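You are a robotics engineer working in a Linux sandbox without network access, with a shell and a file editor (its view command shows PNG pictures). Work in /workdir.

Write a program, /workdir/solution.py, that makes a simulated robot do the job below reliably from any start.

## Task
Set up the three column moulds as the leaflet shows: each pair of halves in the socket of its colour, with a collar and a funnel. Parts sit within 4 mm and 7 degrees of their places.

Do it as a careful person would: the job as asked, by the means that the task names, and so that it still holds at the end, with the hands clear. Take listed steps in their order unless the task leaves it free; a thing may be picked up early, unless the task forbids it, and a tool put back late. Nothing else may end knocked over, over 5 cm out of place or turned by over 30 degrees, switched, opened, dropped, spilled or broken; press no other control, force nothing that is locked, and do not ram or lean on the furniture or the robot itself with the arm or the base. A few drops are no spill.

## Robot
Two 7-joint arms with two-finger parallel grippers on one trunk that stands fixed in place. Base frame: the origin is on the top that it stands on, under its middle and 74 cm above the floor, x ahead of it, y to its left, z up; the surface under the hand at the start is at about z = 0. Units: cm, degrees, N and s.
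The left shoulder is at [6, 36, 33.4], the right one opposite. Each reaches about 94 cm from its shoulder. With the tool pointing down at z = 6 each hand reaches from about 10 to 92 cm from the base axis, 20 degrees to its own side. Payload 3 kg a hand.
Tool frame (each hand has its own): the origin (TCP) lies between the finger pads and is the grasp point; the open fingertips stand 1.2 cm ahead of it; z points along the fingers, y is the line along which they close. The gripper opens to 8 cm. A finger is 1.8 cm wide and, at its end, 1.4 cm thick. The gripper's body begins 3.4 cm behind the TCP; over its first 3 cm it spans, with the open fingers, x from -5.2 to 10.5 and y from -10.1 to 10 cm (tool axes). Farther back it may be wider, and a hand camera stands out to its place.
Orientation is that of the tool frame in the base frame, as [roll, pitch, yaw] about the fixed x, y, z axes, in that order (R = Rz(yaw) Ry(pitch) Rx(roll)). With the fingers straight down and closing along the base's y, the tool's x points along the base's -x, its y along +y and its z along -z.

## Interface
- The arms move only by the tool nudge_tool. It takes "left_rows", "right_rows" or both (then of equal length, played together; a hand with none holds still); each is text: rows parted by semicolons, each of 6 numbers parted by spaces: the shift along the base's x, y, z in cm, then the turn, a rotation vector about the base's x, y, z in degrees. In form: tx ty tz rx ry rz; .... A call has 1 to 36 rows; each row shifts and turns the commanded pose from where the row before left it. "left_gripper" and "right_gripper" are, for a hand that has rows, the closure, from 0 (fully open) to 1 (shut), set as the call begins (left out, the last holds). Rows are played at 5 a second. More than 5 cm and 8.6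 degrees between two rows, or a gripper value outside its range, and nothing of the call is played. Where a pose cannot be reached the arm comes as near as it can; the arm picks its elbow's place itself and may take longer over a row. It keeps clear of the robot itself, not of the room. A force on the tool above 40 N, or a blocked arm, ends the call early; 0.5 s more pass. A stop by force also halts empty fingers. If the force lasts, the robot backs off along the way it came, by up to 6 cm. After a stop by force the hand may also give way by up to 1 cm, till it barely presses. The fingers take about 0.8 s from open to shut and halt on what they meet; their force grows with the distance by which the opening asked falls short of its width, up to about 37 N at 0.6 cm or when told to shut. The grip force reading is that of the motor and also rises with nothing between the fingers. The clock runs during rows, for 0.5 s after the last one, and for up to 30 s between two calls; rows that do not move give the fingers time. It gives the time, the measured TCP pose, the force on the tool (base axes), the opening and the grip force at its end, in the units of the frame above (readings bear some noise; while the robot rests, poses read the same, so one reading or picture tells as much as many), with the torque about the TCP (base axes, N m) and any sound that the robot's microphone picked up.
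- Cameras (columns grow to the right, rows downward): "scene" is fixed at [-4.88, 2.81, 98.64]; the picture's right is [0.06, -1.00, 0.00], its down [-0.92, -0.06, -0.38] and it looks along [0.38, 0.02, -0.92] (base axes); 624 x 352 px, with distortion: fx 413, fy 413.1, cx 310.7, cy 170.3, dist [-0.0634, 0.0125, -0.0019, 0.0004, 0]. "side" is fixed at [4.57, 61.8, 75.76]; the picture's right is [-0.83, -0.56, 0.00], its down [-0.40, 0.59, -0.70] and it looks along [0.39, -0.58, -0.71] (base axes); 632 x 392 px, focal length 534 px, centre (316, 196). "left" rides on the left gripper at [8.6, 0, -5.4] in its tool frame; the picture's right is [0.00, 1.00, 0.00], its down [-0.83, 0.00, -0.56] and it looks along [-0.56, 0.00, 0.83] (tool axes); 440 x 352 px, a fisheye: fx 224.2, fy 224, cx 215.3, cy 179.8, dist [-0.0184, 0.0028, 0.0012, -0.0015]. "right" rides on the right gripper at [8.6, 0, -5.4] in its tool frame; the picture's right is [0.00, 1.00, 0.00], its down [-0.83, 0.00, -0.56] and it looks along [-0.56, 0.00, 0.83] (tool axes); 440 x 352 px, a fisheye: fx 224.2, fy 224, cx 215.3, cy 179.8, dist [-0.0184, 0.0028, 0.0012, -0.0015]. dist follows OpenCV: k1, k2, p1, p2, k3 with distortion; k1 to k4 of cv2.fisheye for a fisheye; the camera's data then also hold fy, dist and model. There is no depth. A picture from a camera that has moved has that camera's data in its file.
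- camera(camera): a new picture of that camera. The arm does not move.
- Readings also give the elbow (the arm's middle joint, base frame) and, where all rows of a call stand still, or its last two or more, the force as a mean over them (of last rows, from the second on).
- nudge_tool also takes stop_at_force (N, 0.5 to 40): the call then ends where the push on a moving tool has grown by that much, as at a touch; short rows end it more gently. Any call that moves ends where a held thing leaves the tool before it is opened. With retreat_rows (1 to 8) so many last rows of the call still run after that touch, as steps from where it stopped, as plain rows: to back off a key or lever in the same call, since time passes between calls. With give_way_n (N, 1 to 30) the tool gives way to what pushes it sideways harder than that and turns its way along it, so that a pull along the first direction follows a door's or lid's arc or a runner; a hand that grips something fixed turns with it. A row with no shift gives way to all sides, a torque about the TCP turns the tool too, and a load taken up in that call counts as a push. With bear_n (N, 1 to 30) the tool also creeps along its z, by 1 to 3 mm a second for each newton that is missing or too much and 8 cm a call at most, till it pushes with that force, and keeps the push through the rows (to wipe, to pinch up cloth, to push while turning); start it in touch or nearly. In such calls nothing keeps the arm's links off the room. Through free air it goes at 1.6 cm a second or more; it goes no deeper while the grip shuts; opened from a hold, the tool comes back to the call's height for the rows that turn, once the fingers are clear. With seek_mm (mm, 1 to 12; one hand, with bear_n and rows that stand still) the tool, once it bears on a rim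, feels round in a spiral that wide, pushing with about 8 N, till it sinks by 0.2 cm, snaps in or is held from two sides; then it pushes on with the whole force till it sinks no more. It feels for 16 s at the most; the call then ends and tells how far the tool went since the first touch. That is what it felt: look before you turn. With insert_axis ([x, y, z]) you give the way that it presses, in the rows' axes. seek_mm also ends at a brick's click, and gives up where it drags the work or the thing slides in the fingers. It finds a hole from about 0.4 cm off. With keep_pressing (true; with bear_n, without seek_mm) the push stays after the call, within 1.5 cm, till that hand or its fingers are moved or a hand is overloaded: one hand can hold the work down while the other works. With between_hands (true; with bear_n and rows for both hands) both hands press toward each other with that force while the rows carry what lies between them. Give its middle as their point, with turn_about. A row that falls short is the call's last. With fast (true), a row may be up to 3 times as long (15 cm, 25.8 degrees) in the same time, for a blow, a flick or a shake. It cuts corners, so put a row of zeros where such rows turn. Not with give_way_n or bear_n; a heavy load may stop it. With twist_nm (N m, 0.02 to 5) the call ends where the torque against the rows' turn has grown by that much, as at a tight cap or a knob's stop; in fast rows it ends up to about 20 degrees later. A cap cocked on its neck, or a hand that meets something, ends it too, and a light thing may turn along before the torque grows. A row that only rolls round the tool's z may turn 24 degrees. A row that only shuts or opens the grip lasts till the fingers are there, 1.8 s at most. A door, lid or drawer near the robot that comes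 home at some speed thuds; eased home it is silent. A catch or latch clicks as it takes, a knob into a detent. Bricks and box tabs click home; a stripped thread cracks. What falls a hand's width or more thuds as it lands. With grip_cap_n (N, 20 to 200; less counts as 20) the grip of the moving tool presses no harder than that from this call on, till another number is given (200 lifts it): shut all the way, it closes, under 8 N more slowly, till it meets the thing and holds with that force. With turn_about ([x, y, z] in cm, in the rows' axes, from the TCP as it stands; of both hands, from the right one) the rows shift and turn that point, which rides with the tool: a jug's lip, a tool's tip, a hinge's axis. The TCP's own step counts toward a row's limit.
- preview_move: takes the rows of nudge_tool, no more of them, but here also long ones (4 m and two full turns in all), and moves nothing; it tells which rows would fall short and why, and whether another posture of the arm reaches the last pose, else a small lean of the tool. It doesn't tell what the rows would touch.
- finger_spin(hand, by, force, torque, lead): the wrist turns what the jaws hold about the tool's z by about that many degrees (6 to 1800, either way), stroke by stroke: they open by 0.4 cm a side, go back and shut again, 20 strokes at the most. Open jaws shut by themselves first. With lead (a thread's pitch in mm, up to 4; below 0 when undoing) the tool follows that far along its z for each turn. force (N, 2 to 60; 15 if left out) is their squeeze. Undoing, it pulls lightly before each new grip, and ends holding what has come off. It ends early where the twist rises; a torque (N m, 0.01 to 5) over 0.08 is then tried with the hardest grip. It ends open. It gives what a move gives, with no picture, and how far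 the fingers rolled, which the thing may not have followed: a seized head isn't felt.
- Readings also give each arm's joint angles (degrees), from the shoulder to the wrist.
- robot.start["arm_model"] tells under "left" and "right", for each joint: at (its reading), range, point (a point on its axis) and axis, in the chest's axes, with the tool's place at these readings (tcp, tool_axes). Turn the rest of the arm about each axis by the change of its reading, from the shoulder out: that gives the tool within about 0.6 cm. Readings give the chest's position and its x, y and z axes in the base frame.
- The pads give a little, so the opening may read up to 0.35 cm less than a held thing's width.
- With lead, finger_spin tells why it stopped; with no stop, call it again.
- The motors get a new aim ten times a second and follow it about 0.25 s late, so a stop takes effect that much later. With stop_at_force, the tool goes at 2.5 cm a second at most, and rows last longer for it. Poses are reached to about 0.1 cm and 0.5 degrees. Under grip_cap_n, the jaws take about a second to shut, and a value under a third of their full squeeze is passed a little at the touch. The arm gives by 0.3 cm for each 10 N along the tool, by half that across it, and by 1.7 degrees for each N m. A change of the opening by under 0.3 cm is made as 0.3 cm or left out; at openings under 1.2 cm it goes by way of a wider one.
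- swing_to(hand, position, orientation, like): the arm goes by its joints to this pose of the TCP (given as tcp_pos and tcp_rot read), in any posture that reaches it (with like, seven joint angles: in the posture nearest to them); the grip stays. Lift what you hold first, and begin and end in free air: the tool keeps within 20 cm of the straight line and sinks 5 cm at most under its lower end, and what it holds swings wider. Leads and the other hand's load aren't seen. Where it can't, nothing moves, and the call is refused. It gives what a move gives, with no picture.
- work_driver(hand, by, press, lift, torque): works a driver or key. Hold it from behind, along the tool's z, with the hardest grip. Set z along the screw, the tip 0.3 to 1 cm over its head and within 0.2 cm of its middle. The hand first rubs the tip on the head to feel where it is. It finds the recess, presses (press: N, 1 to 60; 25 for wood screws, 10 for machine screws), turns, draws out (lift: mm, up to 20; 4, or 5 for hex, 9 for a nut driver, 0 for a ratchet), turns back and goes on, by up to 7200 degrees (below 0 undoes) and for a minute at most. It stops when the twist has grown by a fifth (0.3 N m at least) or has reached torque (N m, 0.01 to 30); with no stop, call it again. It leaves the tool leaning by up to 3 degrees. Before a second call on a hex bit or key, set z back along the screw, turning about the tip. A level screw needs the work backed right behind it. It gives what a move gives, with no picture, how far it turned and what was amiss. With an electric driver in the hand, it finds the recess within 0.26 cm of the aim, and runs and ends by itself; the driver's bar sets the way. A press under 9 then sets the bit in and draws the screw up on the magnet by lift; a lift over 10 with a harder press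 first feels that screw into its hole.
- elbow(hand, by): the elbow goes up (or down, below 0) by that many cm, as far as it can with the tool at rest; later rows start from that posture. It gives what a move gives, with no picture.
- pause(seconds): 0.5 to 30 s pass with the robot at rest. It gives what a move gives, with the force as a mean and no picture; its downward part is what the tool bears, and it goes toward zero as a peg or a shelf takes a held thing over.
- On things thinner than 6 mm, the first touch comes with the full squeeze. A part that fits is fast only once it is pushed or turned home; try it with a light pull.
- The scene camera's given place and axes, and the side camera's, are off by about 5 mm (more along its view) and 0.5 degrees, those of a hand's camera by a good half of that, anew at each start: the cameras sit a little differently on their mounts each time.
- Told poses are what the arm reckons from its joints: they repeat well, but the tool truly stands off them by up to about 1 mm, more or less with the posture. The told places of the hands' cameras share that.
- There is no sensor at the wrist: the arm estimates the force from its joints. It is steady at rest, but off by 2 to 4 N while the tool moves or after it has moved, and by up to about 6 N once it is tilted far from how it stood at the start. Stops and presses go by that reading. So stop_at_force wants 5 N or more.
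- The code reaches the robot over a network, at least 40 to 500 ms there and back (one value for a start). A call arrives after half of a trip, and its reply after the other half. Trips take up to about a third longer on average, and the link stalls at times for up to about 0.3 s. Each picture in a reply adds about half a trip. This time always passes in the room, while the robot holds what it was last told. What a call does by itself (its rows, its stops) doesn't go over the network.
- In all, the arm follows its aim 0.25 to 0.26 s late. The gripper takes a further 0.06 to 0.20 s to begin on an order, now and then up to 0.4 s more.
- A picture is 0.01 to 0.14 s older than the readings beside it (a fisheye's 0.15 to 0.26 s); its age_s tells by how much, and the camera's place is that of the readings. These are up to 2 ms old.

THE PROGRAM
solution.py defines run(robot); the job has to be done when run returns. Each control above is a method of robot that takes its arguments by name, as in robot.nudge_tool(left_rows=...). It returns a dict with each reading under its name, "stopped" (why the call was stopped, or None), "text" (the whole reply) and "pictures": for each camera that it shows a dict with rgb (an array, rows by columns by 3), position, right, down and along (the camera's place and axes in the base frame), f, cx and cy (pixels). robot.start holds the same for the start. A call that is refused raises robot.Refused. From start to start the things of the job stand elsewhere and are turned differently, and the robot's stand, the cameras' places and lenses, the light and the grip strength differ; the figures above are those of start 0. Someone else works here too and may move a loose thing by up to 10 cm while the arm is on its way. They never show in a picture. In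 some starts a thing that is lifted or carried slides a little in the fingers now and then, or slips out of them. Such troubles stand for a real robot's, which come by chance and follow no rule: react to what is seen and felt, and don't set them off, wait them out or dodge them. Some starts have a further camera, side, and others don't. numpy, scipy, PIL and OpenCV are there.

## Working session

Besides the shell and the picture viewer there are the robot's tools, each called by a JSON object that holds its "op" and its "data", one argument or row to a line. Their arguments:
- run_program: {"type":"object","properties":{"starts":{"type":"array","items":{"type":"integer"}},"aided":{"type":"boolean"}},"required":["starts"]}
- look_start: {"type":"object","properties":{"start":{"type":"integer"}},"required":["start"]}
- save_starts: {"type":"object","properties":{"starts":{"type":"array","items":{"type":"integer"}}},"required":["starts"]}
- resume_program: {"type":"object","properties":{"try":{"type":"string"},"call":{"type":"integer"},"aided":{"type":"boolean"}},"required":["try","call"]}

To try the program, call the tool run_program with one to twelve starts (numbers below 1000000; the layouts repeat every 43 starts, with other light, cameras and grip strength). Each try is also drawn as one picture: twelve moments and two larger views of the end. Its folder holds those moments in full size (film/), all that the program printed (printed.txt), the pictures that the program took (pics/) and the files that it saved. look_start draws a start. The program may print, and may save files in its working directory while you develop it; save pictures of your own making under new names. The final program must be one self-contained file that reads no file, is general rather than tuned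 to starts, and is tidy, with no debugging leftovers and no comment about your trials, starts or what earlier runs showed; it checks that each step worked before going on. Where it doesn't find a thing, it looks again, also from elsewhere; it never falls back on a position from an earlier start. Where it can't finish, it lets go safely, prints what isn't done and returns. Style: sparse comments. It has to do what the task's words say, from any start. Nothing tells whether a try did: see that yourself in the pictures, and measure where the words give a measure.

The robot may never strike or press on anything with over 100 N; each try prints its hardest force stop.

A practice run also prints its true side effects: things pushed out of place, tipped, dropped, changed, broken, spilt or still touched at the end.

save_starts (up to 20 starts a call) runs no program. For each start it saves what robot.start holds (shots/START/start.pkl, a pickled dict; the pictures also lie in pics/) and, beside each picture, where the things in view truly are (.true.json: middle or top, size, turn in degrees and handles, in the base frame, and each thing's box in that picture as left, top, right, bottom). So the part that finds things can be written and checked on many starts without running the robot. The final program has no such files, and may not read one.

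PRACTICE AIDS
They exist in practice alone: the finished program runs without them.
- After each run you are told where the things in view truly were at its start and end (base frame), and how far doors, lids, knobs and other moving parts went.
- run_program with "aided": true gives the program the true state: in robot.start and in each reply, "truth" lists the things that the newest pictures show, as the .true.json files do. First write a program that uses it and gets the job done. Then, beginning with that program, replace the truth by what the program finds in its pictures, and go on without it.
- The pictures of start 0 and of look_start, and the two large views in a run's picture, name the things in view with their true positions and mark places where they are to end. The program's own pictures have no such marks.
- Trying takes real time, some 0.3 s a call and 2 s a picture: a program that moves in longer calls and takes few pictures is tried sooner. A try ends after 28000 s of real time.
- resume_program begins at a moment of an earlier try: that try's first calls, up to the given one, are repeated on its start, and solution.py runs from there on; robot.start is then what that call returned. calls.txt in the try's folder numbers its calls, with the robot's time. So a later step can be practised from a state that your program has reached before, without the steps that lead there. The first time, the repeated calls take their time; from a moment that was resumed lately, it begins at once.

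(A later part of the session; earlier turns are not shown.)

```bash
cd /workdir; cat > dev/mont.py <<'E'
import sys,cv2,numpy as np
def mont(ims,cols,out,scale=1):
    ims=[cv2.resize(i,None,fx=scale,fy=scale,interpolation=cv2.INTER_CUBIC) for i in ims]
    h=max(i.shape[0] for i in ims);w=max(i.shape[1] for i in ims)
    ims=[cv2.copyMakeBorder(i,0,h-i.shape[0],0,w-i.shape[1],cv2.BORDER_CONSTANT) for i in ims]
    while len(ims)%cols: ims.append(np.zeros_like(ims[0]))
    cv2.imwrite(out,np.vstack([np.hstack(ims[r:r+cols]) for r in range(0,len(ims),cols)]))
if __name__=='__main__':
    mont([cv2.putText(cv2.imread(f),f.split('/')[-1][:-4],(3,14),0,.45,(0,0,255),1) for f in sys.argv[4:]],int(sys.argv[2]),sys.argv[1],float(sys.argv[3]))
E
cd runs/005_start0/pics; python3 ../../../dev/mont.py ../../../tmp/a.png 3 1.4 007_left.png 014_left.png 017_left.png 019_left.png 022_left.png 024_left.png 032_right.png 037_right.png 042_right.png
```

```text
(no output)
```

View /workdir/tmp/a.png

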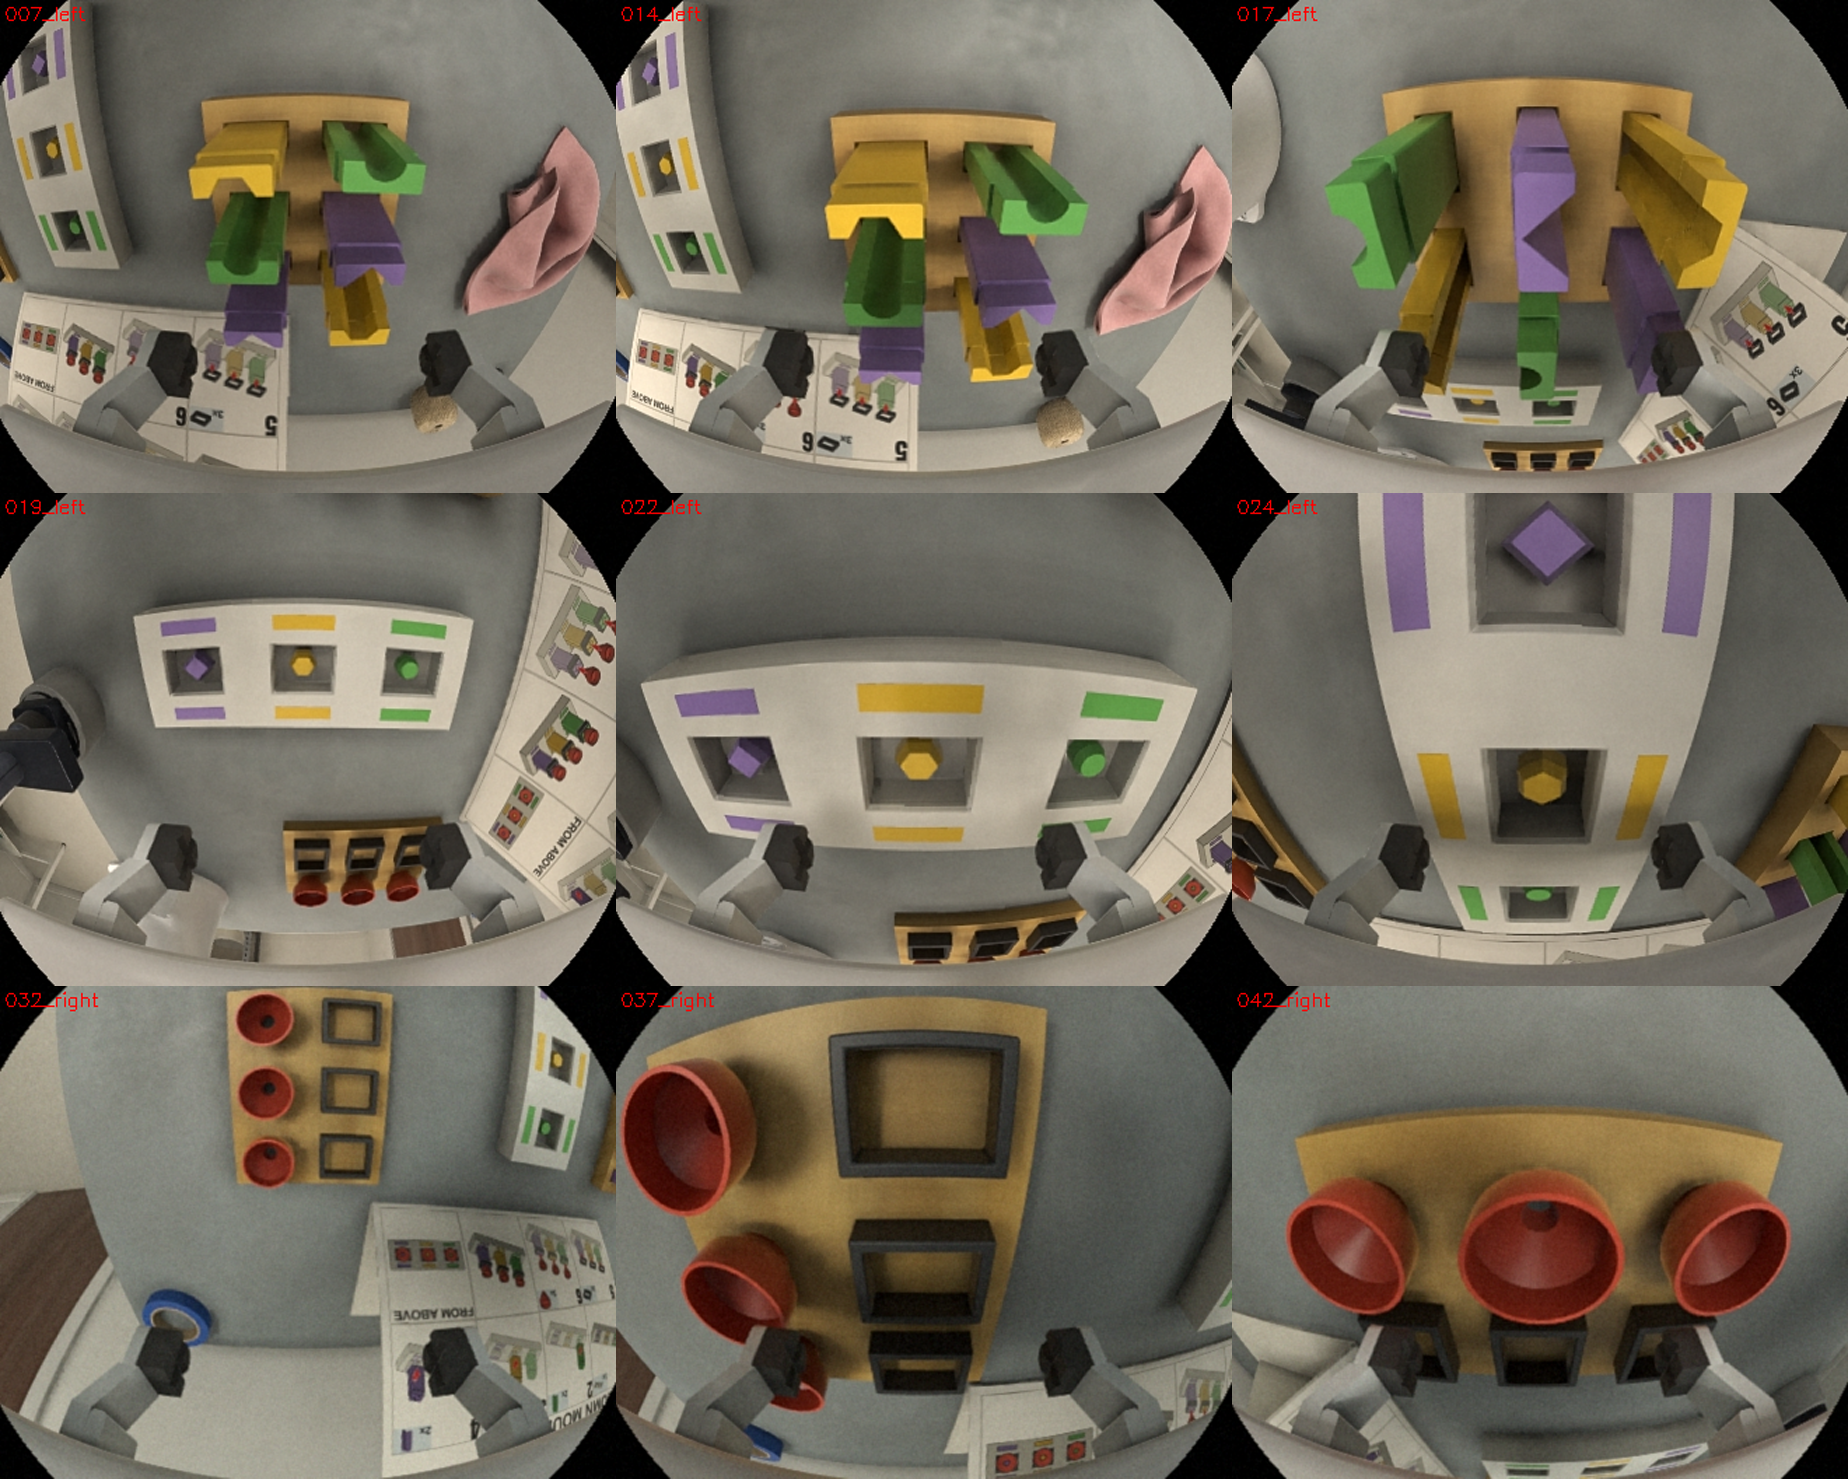

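```bash
cd /workdir; python3 - <<'E'
import cv2,sys
sys.path.insert(0,'dev')
from mont import mont
P='runs/005_start0/pics/'
a=cv2.imread(P+'017_left.png');b=cv2.imread(P+'014_left.png');c=cv2.imread(P+'024_left.png');d=cv2.imread(P+'022_left.png');e=cv2.imread(P+'037_right.png');f=cv2.imread(P+'039_right.png')
mont([a[70:220,55:255],a[70:220,190:390],b[90:240,140:340],c[0:150,120:320],d[110:260,120:320],e[15:165,110:310]],2,'tmp/a.png',4)
E
```

```text
(no output)
```

View /workdir/tmp/a.png

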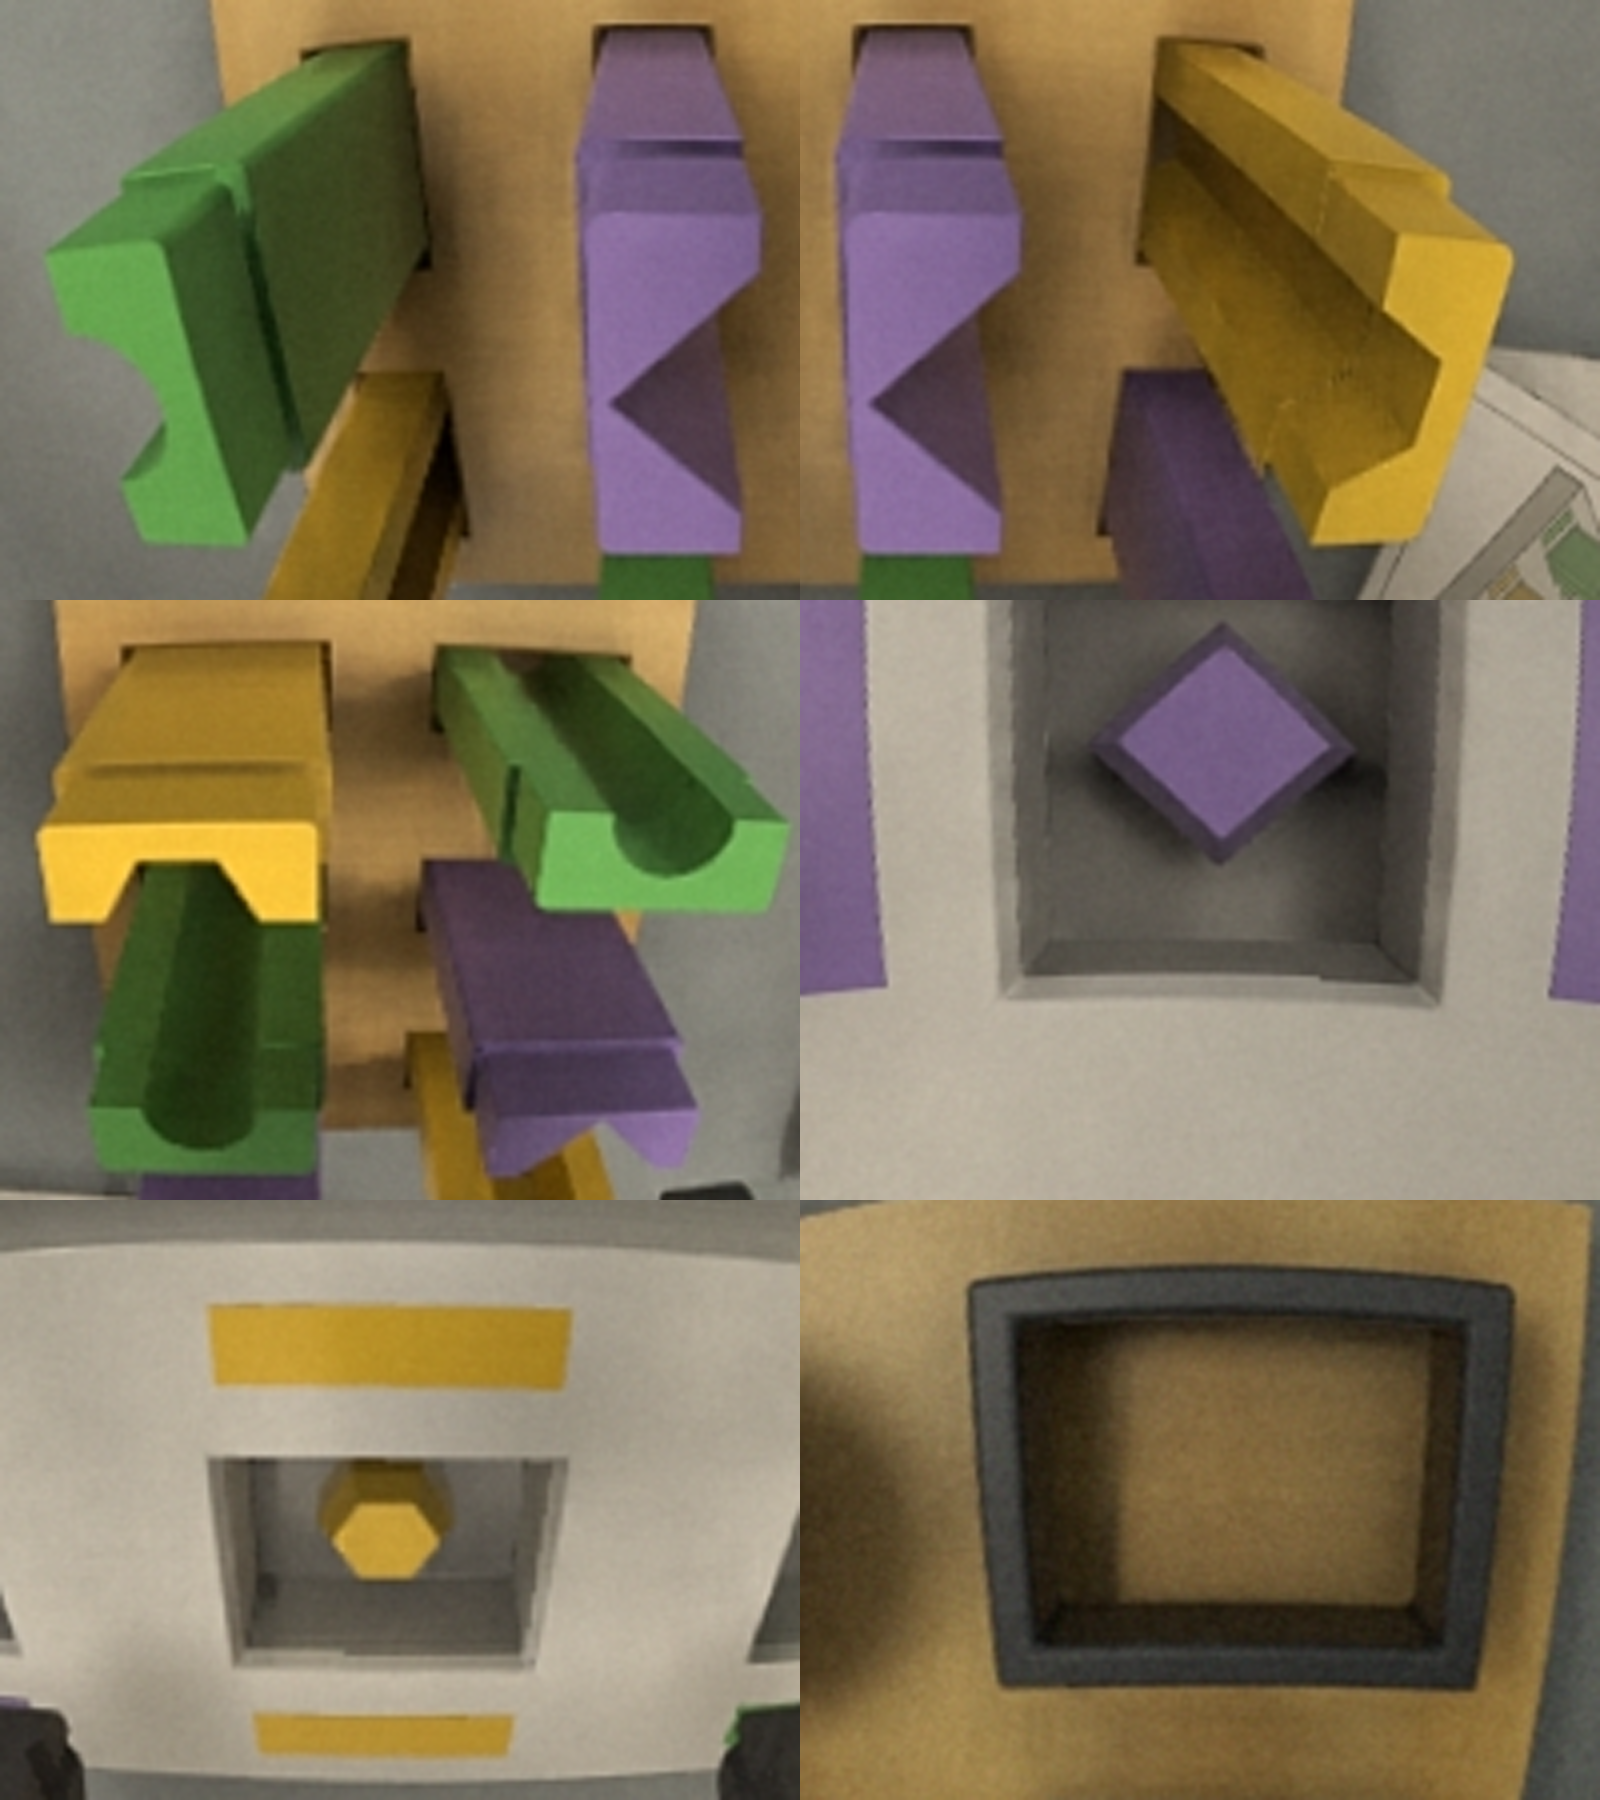

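```bash
cd /workdir; cat > dev/meas.py <<'E'
import pickle,numpy as np,cv2,sys
from scipy.spatial.transform import Rotation as Rot
from scipy.optimize import least_squares
from scipy.ndimage import map_coordinates
from mont import mont
def proj(pic,P,c=np.zeros(6)):
    R0=np.array([pic['right'],pic['down'],pic['along']]);p=np.array(pic['position'])+R0.T@c[:3]
    X=(P-p)@(Rot.from_rotvec(c[3:],degrees=True).as_matrix()@R0).T
    r=np.hypot(X[:,0],X[:,1]);th=np.arctan2(r,X[:,2]);k=pic['dist']
    d=th*(1+k[0]*th**2+k[1]*th**4+k[2]*th**6+k[3]*th**8)/r
    return np.c_[pic['f']*X[:,0]*d+pic['cx'],pic['fy']*X[:,1]*d+pic['cy']]
def rect(cx,cy,w,h,z): return [(cx-w/2,cy-h/2,z),(cx+w/2,cy-h/2,z),(cx+w/2,cy+h/2,z),(cx-w/2,cy+h/2,z)]
def loop(p,n=6,m=.15):
    p=np.array(p,float);q=np.roll(p,-1,0);t=np.linspace(m,1-m,n)[None,:,None]
    P=(p[:,None]*(1-t)+q[:,None]*t).reshape(-1,3);T=np.repeat(q-p,n,0);return P,T/np.linalg.norm(T,axis=1)[:,None]
def cat(L): return np.vstack([l[0] for l in L]),np.vstack([l[1] for l in L])
def place(PT,x,y,yaw,z=0):
    R=Rot.from_euler('z',yaw,degrees=True).as_matrix();return PT[0]@R.T+[x,y,z],PT[1]@R.T
def fit(pics,model,p0,free,prior={},radii=(6,4,3,2,1.5,1.5),out=None,scale=2):
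    p=dict(p0)
    for r in radii:
        obs=[]
        for k,pic in enumerate(pics):
            c=np.array([p['c%d'%i] for i in range(6)]);P,T=model(p,k);u=proj(pic,P,c);t=proj(pic,P+.01*T,c)-u;t/=np.linalg.norm(t,axis=1)[:,None];n=np.c_[-t[:,1],t[:,0]]
            s=np.arange(-r-1,r+1.01,.25);im=(pic['rgb']/255.)
            prof=sum(np.stack([map_coordinates(im[:,:,ch],[(u[:,1]+a*t[:,1])[:,None]+s*n[:,1:],(u[:,0]+a*t[:,0])[:,None]+s*n[:,:1]],order=3) for ch in range(3)],-1) for a in(-1,0,1))/3
            g=np.linalg.norm(prof[:,4:]-prof[:,:-4],axis=2);s2=s[2:-2];i=np.clip(g.argmax(1),1,len(s2)-2);a=np.arange(len(i))
            off=s2[i]+.25*np.clip(.5*(g[a,i-1]-g[a,i+1])/(g[a,i-1]-2*g[a,i]+g[a,i+1]-1e-9),-1,1)
            ok=(g.max(1)>.04)&(u[:,0]>5)&(u[:,0]<435)&(u[:,1]>5)&(u[:,1]<235)&(np.abs(off)<r)&(np.hypot(u[:,0]-215,u[:,1]-180)<215)
            obs.append((u+off[:,None]*n,n,ok))
        def res(x):
            q=dict(p);q.update(zip(free,x));c=np.array([q['c%d'%i] for i in range(6)])
            return np.concatenate([((proj(pic,model(q,k)[0],c)-o[0])*o[1]).sum(1)[o[2]] for k,(pic,o) in enumerate(zip(pics,obs))]+[[(q[k]-p0[k])/s*.3 for k,s in prior.items()]])
        S=least_squares(res,[p[k] for k in free],loss='cauchy',f_scale=max(.3,r/5));p.update(zip(free,S.x))
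    print({k:round(float(p[k]),3) for k in free},'med',np.median(np.abs(S.fun)).round(3),len(S.fun))
    if out:
        ims=[]
        for k,pic in enumerate(pics):
            im=cv2.resize(pic['rgb'][:,:,::-1],None,fx=scale,fy=scale,interpolation=cv2.INTER_CUBIC)
            for u in proj(pic,model(p,k)[0],np.array([p['c%d'%i] for i in range(6)])): cv2.circle(im,tuple(np.round((u+.5)*scale-.5).astype(int)),1,(255,0,0),-1)
            ims.append(im)
        mont(ims,2,out)
    return p
if __name__=='__main__':
    S=pickle.load(open('runs/005_start0/shots.pkl','rb'))
    for i,s in enumerate(S): print(i,s[0],s[1]['position'],s[2][s[0]+'_tcp_pos'] if s[0]!='scene' else '')
    def stand(p,k):
        L=[loop(rect(0,0,p['L'],p['W'],3.4),14,.04)]
        for i in(-1,0,1):
            L+=[loop(rect(i*p['pitch'],0,p['sw'],p['sh'],3.4))]+[loop(rect(i*p['pitch'],s*p['off'],p['bw'],p['bh'],3.4),4,.25) for s in(-1,1)]
        return place(cat(L),p['x'],p['y'],p['yaw'])
    p0=dict(L=26,W=10,pitch=8,sw=4.9,sh=4.1,off=3.5,bw=4.6,bh=1,x=25.8,y=4,yaw=180,**{'c%d'%i:0 for i in range(6)})
    pics=[S[i][1] for i in(6,7,8,9)]
    pr={**{'c%d'%i:.3 for i in range(6)}}
    p=fit(pics,stand,p0,['x','y','yaw']+['c%d'%i for i in range(6)],pr,radii=(9,7,5,4))
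    p=fit(pics,stand,p,list(p0),pr,out='tmp/a.png')
    pickle.dump(p,open('tmp/standfit.pkl','wb'))
E
PYTHONPATH=dev python3 dev/meas.py
```

```text
Traceback (most recent call last):
  File "/workdir/dev/meas.py", line 1, in <module>
    import pickle,numpy as np,cv2,sys
ModuleNotFoundError: No module named 'cv2'
```

```bash
cd /workdir; echo $PYTHONPATH; python3 dev/meas.py
```

```text
0 left [31.44 29.06 35.33] [40.02, 29.06, 29.99]
1 left [21.44 27.46 25.35] [30.05, 27.49, 19.97]
2 left [20.49 26.07 23.32] [29.02, 26.1, 17.89]
3 left [20.72 25.9  22.97] [29.28, 25.93, 17.56]
4 left [20.72 25.9  22.97] [29.27, 25.93, 17.57]
5 left [32.61 36.13 19.25] [32.54, 27.51, 13.98]
6 left [25.96 12.57 25.35] [25.93, 3.91, 20.01]
7 left [25.98 12.73 13.29] [25.99, 4.12, 7.95]
8 left [17.42  4.   11.39] [26.04, 3.98, 6.06]
9 left [21.85  4.   21.22] [25.95, 3.98, 12.01]
10 right [ 29.38 -24.07  32.5 ] [38.0, -24.01, 27.0]
11 right [ 24.91 -23.53  17.48] [33.44, -23.49, 11.98]
12 right [ 24.95 -19.91  12.54] [33.53, -19.87, 7.08]
13 right [ 24.95 -27.38  12.49] [33.49, -27.34, 7.0]
14 right [ 33.58 -33.52  12.47] [33.5, -24.91, 6.97]
15 scene [-4.88  2.81 98.64] 
{'x': 25.859, 'y': 4.056, 'yaw': 179.9, 'c0': -0.263, 'c1': 0.26, 'c2': 0.174, 'c3': 0.009, 'c4': -0.104, 'c5': 0.392} med 0.706 488
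{'L': 25.852, 'W': 9.923, 'pitch': 8.473, 'sw': 4.793, 'sh': 4.021, 'off': 3.632, 'bw': 4.387, 'bh': 1.109, 'x': 25.805, 'y': 4.032, 'yaw': 179.944, 'c0': -0.285, 'c1': 0.273, 'c2': 0.246, 'c3': 0.022, 'c4': -0.074, 'c5': 0.432} med 0.213 589
```

```bash
cd /workdir; cat > dev/meas2.py <<'E'
from meas import *
S=pickle.load(open('runs/005_start0/shots.pkl','rb'))
def stand(p,k):
    L=[loop(rect(0,0,p['L'],p['W'],3.4),14,.04)]
    for i in(-1,0,1):
        L+=[loop(rect(i*p['pitch'],0,p['sw'],p['sh'],3.4))]+[loop(rect(i*p['pitch'],s*p['off'],p['bw'],p['bh'],3.4+p['sz']),4,.25) for s in(-1,1)]
    return place(cat(L),p['x']+p['dx%d'%k],p['y']+p['dy%d'%k],p['yaw']+p['da%d'%k],p['z']+p['dz%d'%k])
p=pickle.load(open('tmp/standfit.pkl','rb'));p['z']=0;p['sz']=0
pv={f'd{a}{k}':.05 for a in'xyza' for k in range(4)}
p.update({k:0 for k in pv})
pics=[S[i][1] for i in(6,7,8,9)]
pr={**{'c%d'%i:.5 for i in range(6)},**pv}
p['L']=26;p['W']=10
p=fit(pics,stand,p,[k for k in p if k not in('L',)],pr,out='tmp/a.png',radii=(3,2,1.5,1.5,1.5))
pickle.dump(p,open('tmp/standfit2.pkl','wb'))
E
python3 dev/meas2.py
```

```text
{'W': 9.985, 'pitch': 8.505, 'sw': 4.845, 'sh': 4.051, 'off': 3.651, 'bw': 4.413, 'bh': 1.116, 'x': 25.79, 'y': 4.018, 'yaw': 179.866, 'c0': -0.251, 'c1': 0.187, 'c2': 0.298, 'c3': 0.104, 'c4': 0.071, 'c5': 0.354, 'z': -0.153, 'sz': 0.025, 'dx0': -0.014, 'dx1': 0.012, 'dx2': -0.001, 'dx3': 0.003, 'dy0': 0.01, 'dy1': -0.012, 'dy2': 0.004, 'dy3': -0.003, 'dz0': -0.014, 'dz1': 0.006, 'dz2': 0.004, 'dz3': 0.003, 'da0': 0.036, 'da1': -0.013, 'da2': -0.188, 'da3': 0.001} med 0.136 600
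```

View /workdir/tmp/a.png

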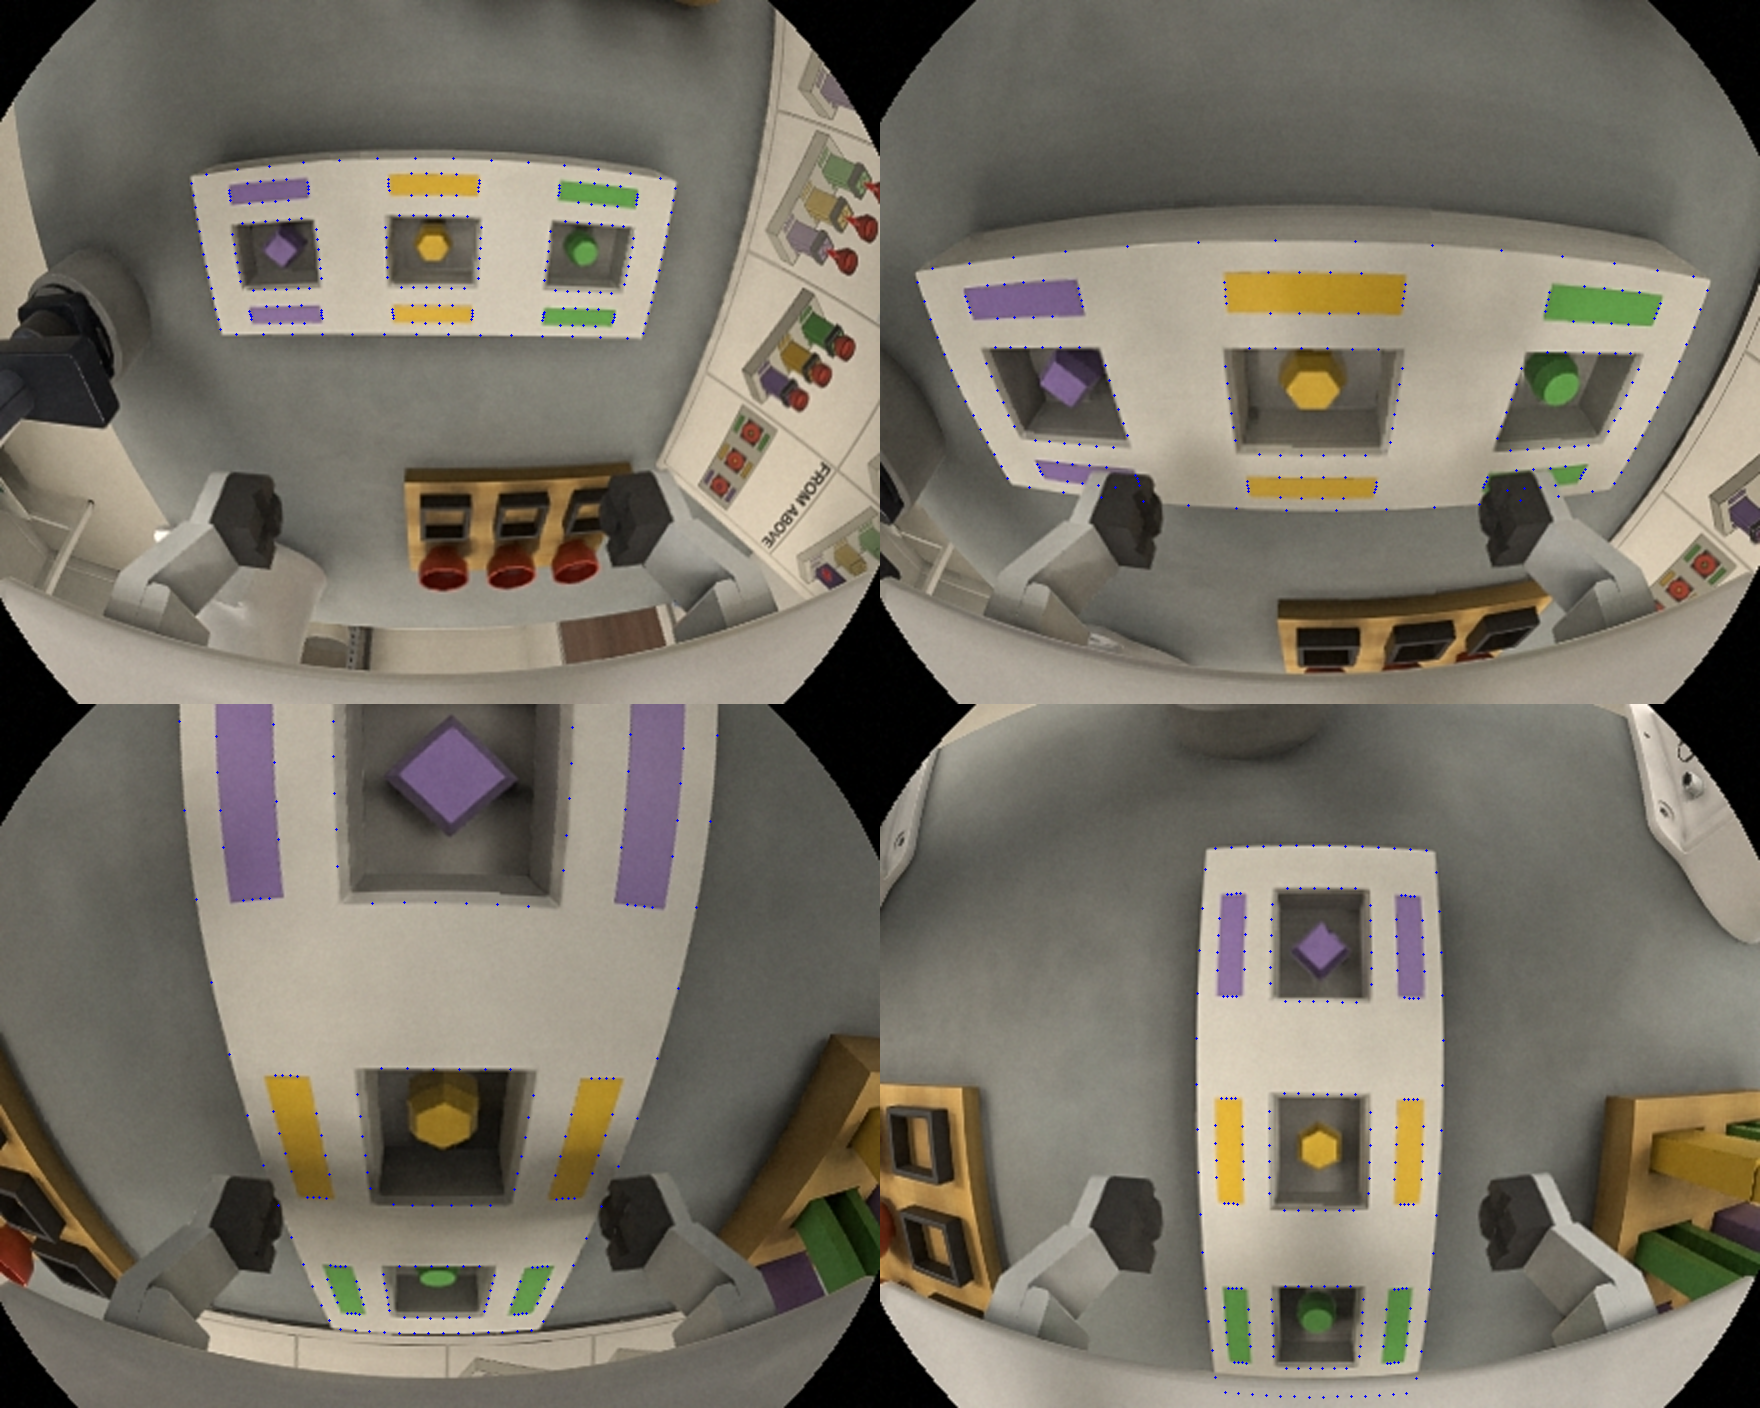

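```bash
cd /workdir; grep -ho '"name": "column stand"[^}]*foot_top_z": [^]]*]' shots/*/pics/000_scene.true.json | sed 's/.*foot_top_z//' | sort | uniq -c; cat > dev/meas3.py <<'E'
from meas import *
S=pickle.load(open('runs/005_start0/shots.pkl','rb'))
p=pickle.load(open('tmp/standfit2.pkl','rb'))
C={'c%d'%i:p['c%d'%i] for i in range(6)}
def seg(a,b,n=10): P,T=loop([a,b],n);return P[:n],T[:n]
views=(6,7,8,9)
def faces(w,h,z,cx,cam):
    r=rect(cx,0,w,h,z);N=[(0,1),(-1,0),(0,-1),(1,0)]
    return [seg(r[i],r[(i+1)%4],8) for i in range(4) if np.dot(cam[:2]-np.array(r[i][:2]),N[i])>1.0]
def sock(p,k):
    pos=np.array(S[views[k]][1]['position']);cam=np.r_[-(pos[:2]-[25.8,4]),pos[2]]
    L=[]
    for i in(-1,0,1):
        if abs(cam[0]-8.5*i)<10: L+=faces(p['tw'],p['th'],p['tz'],8.5*i,cam)
    return place(cat(L),p['x']+p['dx%d'%k],p['y']+p['dy%d'%k],p['yaw']+p['da%d'%k],p['z']+p['dz%d'%k])
p.update(tw=4.55,th=3.75,tz=3.15)
q=fit([S[i][1] for i in views],sock,p,['tw','th','tz'],radii=(2,1.5,1.5,1.5))
p.update(tw=q['tw'],th=q['th'],tz=.8)
q=fit([S[i][1] for i in views],sock,p,['tz'],radii=(4,3,2,1.5))
# halves
hv=(0,1,3,5)
H=[('g',26.9,31.1,-90),('y',26.9,23.9,90),('p',32.5,31.1,90),('g',32.5,23.9,-90),('y',38.1,31.1,-90),('p',38.1,23.9,90)]
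def prof(c,p):
    if c=='g': return [(p['r']*np.cos(a),p['r']*np.sin(a)) for a in np.linspace(np.pi,0,7)]
    if c=='y': return [(-p['h'],0),(-p['h2'],p['hd']),(p['h2'],p['hd']),(p['h'],0)]
    return [(-p['v'],0),(0,p['vd']),(p['v'],0)]
def halves(p,k):
    L=[]
    for j,(c,x,y,a) in enumerate(H[:5]):
        pts=[(-p['nw']/2,p['nt']),(-p['nw']/2,0)]+prof(c,p)+[(p['nw']/2,0),(p['nw']/2,p['nt'])]
        L.append(place(loop([(u,v-.9,p['top']) for u,v in pts],3,.25),x+p['ox'],y+p['oy'],a))
    return cat(L)
p0=dict(C,nw=4.0,nt=1.6,r=1.1,h=1.2,h2=.6,hd=1.0,v=1.35,vd=1.35,top=11.7,ox=0,oy=0)
q=fit([S[i][1] for i in hv],halves,p0,[k for k in p0 if k not in C],radii=(4,3,2,1.5,1.5),out='tmp/a.png')
def shoulder(p,k):
    L=[]
    if k==0: L=[place(seg((-2,p['sy'],p['sz']),(2,p['sy'],p['sz'])),26.9+q['ox'],23.9+q['oy'],90)]
    else: L=[place(seg((p['sx'],-.8,p['sz']),(p['sx'],.7,p['sz'])),x+q['ox'],31.1+q['oy'],90) for x in(32.5,)]+[place(seg((-2,p['sy'],p['sz']),(2,p['sy'],p['sz'])),26.9+q['ox'],31.1+q['oy'],-90)]
    return cat(L)
fit([S[3][1],S[5][1]],shoulder,dict(C,sx=2.2,sy=.9,sz=10.1),['sz'],radii=(3,2,1.5,1.5))
# collars, funnels
rv=(10,11,12,13,14)
def cf(p,k):
    L=[]
    for x in(26.9,33.5,40.1):
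        L+=[place(loop(rect(0,0,p['ow'],p['oh'],p['cz'])),x+p['ox'],-19.9+p['oy'],90),place(loop(rect(0,0,p['iw'],p['ih'],p['cz'])),x+p['ox'],-19.9+p['oy'],90)]
        for r in('ro','ri'): L.append(place(loop([(p[r]*np.cos(a),p[r]*np.sin(a),p['fz']) for a in np.linspace(0,2*np.pi,61)[:-1]],1,.5),x+p['ox'],-27.3+p['oy'],0))
    return cat(L)
p0=dict({k:0 for k in C},ow=5.1,oh=4.3,iw=4.2,ih=3.4,cz=3.2,fz=4.8,ro=2.3,ri=2.1,ox=0,oy=0)
q=fit([S[i][1] for i in rv],cf,p0,list(C)+['ox','oy'],{k:.3 for k in C},radii=(9,7,5,4,3))
q=fit([S[i][1] for i in rv],cf,q,[k for k in p0 if k!='cz'],{k:.3 for k in C},radii=(3,2,1.5,1.5,1.5),out='tmp/b.png')
E
python3 dev/meas3.py
```

```text
     60 ": [0.0, 3.4]
{'tw': 4.49, 'th': 3.705, 'tz': 3.179} med 0.187 130
{'tz': 1.246} med 0.301 126
{'nw': 3.99, 'nt': 1.58, 'r': 1.034, 'h': 1.118, 'h2': 0.544, 'hd': 0.961, 'v': 1.381, 'vd': 1.381, 'top': 11.644, 'ox': -0.0, 'oy': -0.052} med 0.325 382
{'sz': 9.854} med 0.516 28
{'c0': -0.219, 'c1': -0.067, 'c2': 0.856, 'c3': 0.094, 'c4': -0.367, 'c5': 0.193, 'ox': -0.01, 'oy': 0.049} med 0.846 1532
{'c0': -0.205, 'c1': -0.069, 'c2': 0.923, 'c3': 0.242, 'c4': -0.161, 'c5': 0.083, 'ow': 5.075, 'oh': 4.276, 'iw': 4.213, 'ih': 3.405, 'fz': 4.816, 'ro': 2.203, 'ri': 2.203, 'ox': 0.055, 'oy': -0.027} med 0.274 1642
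```

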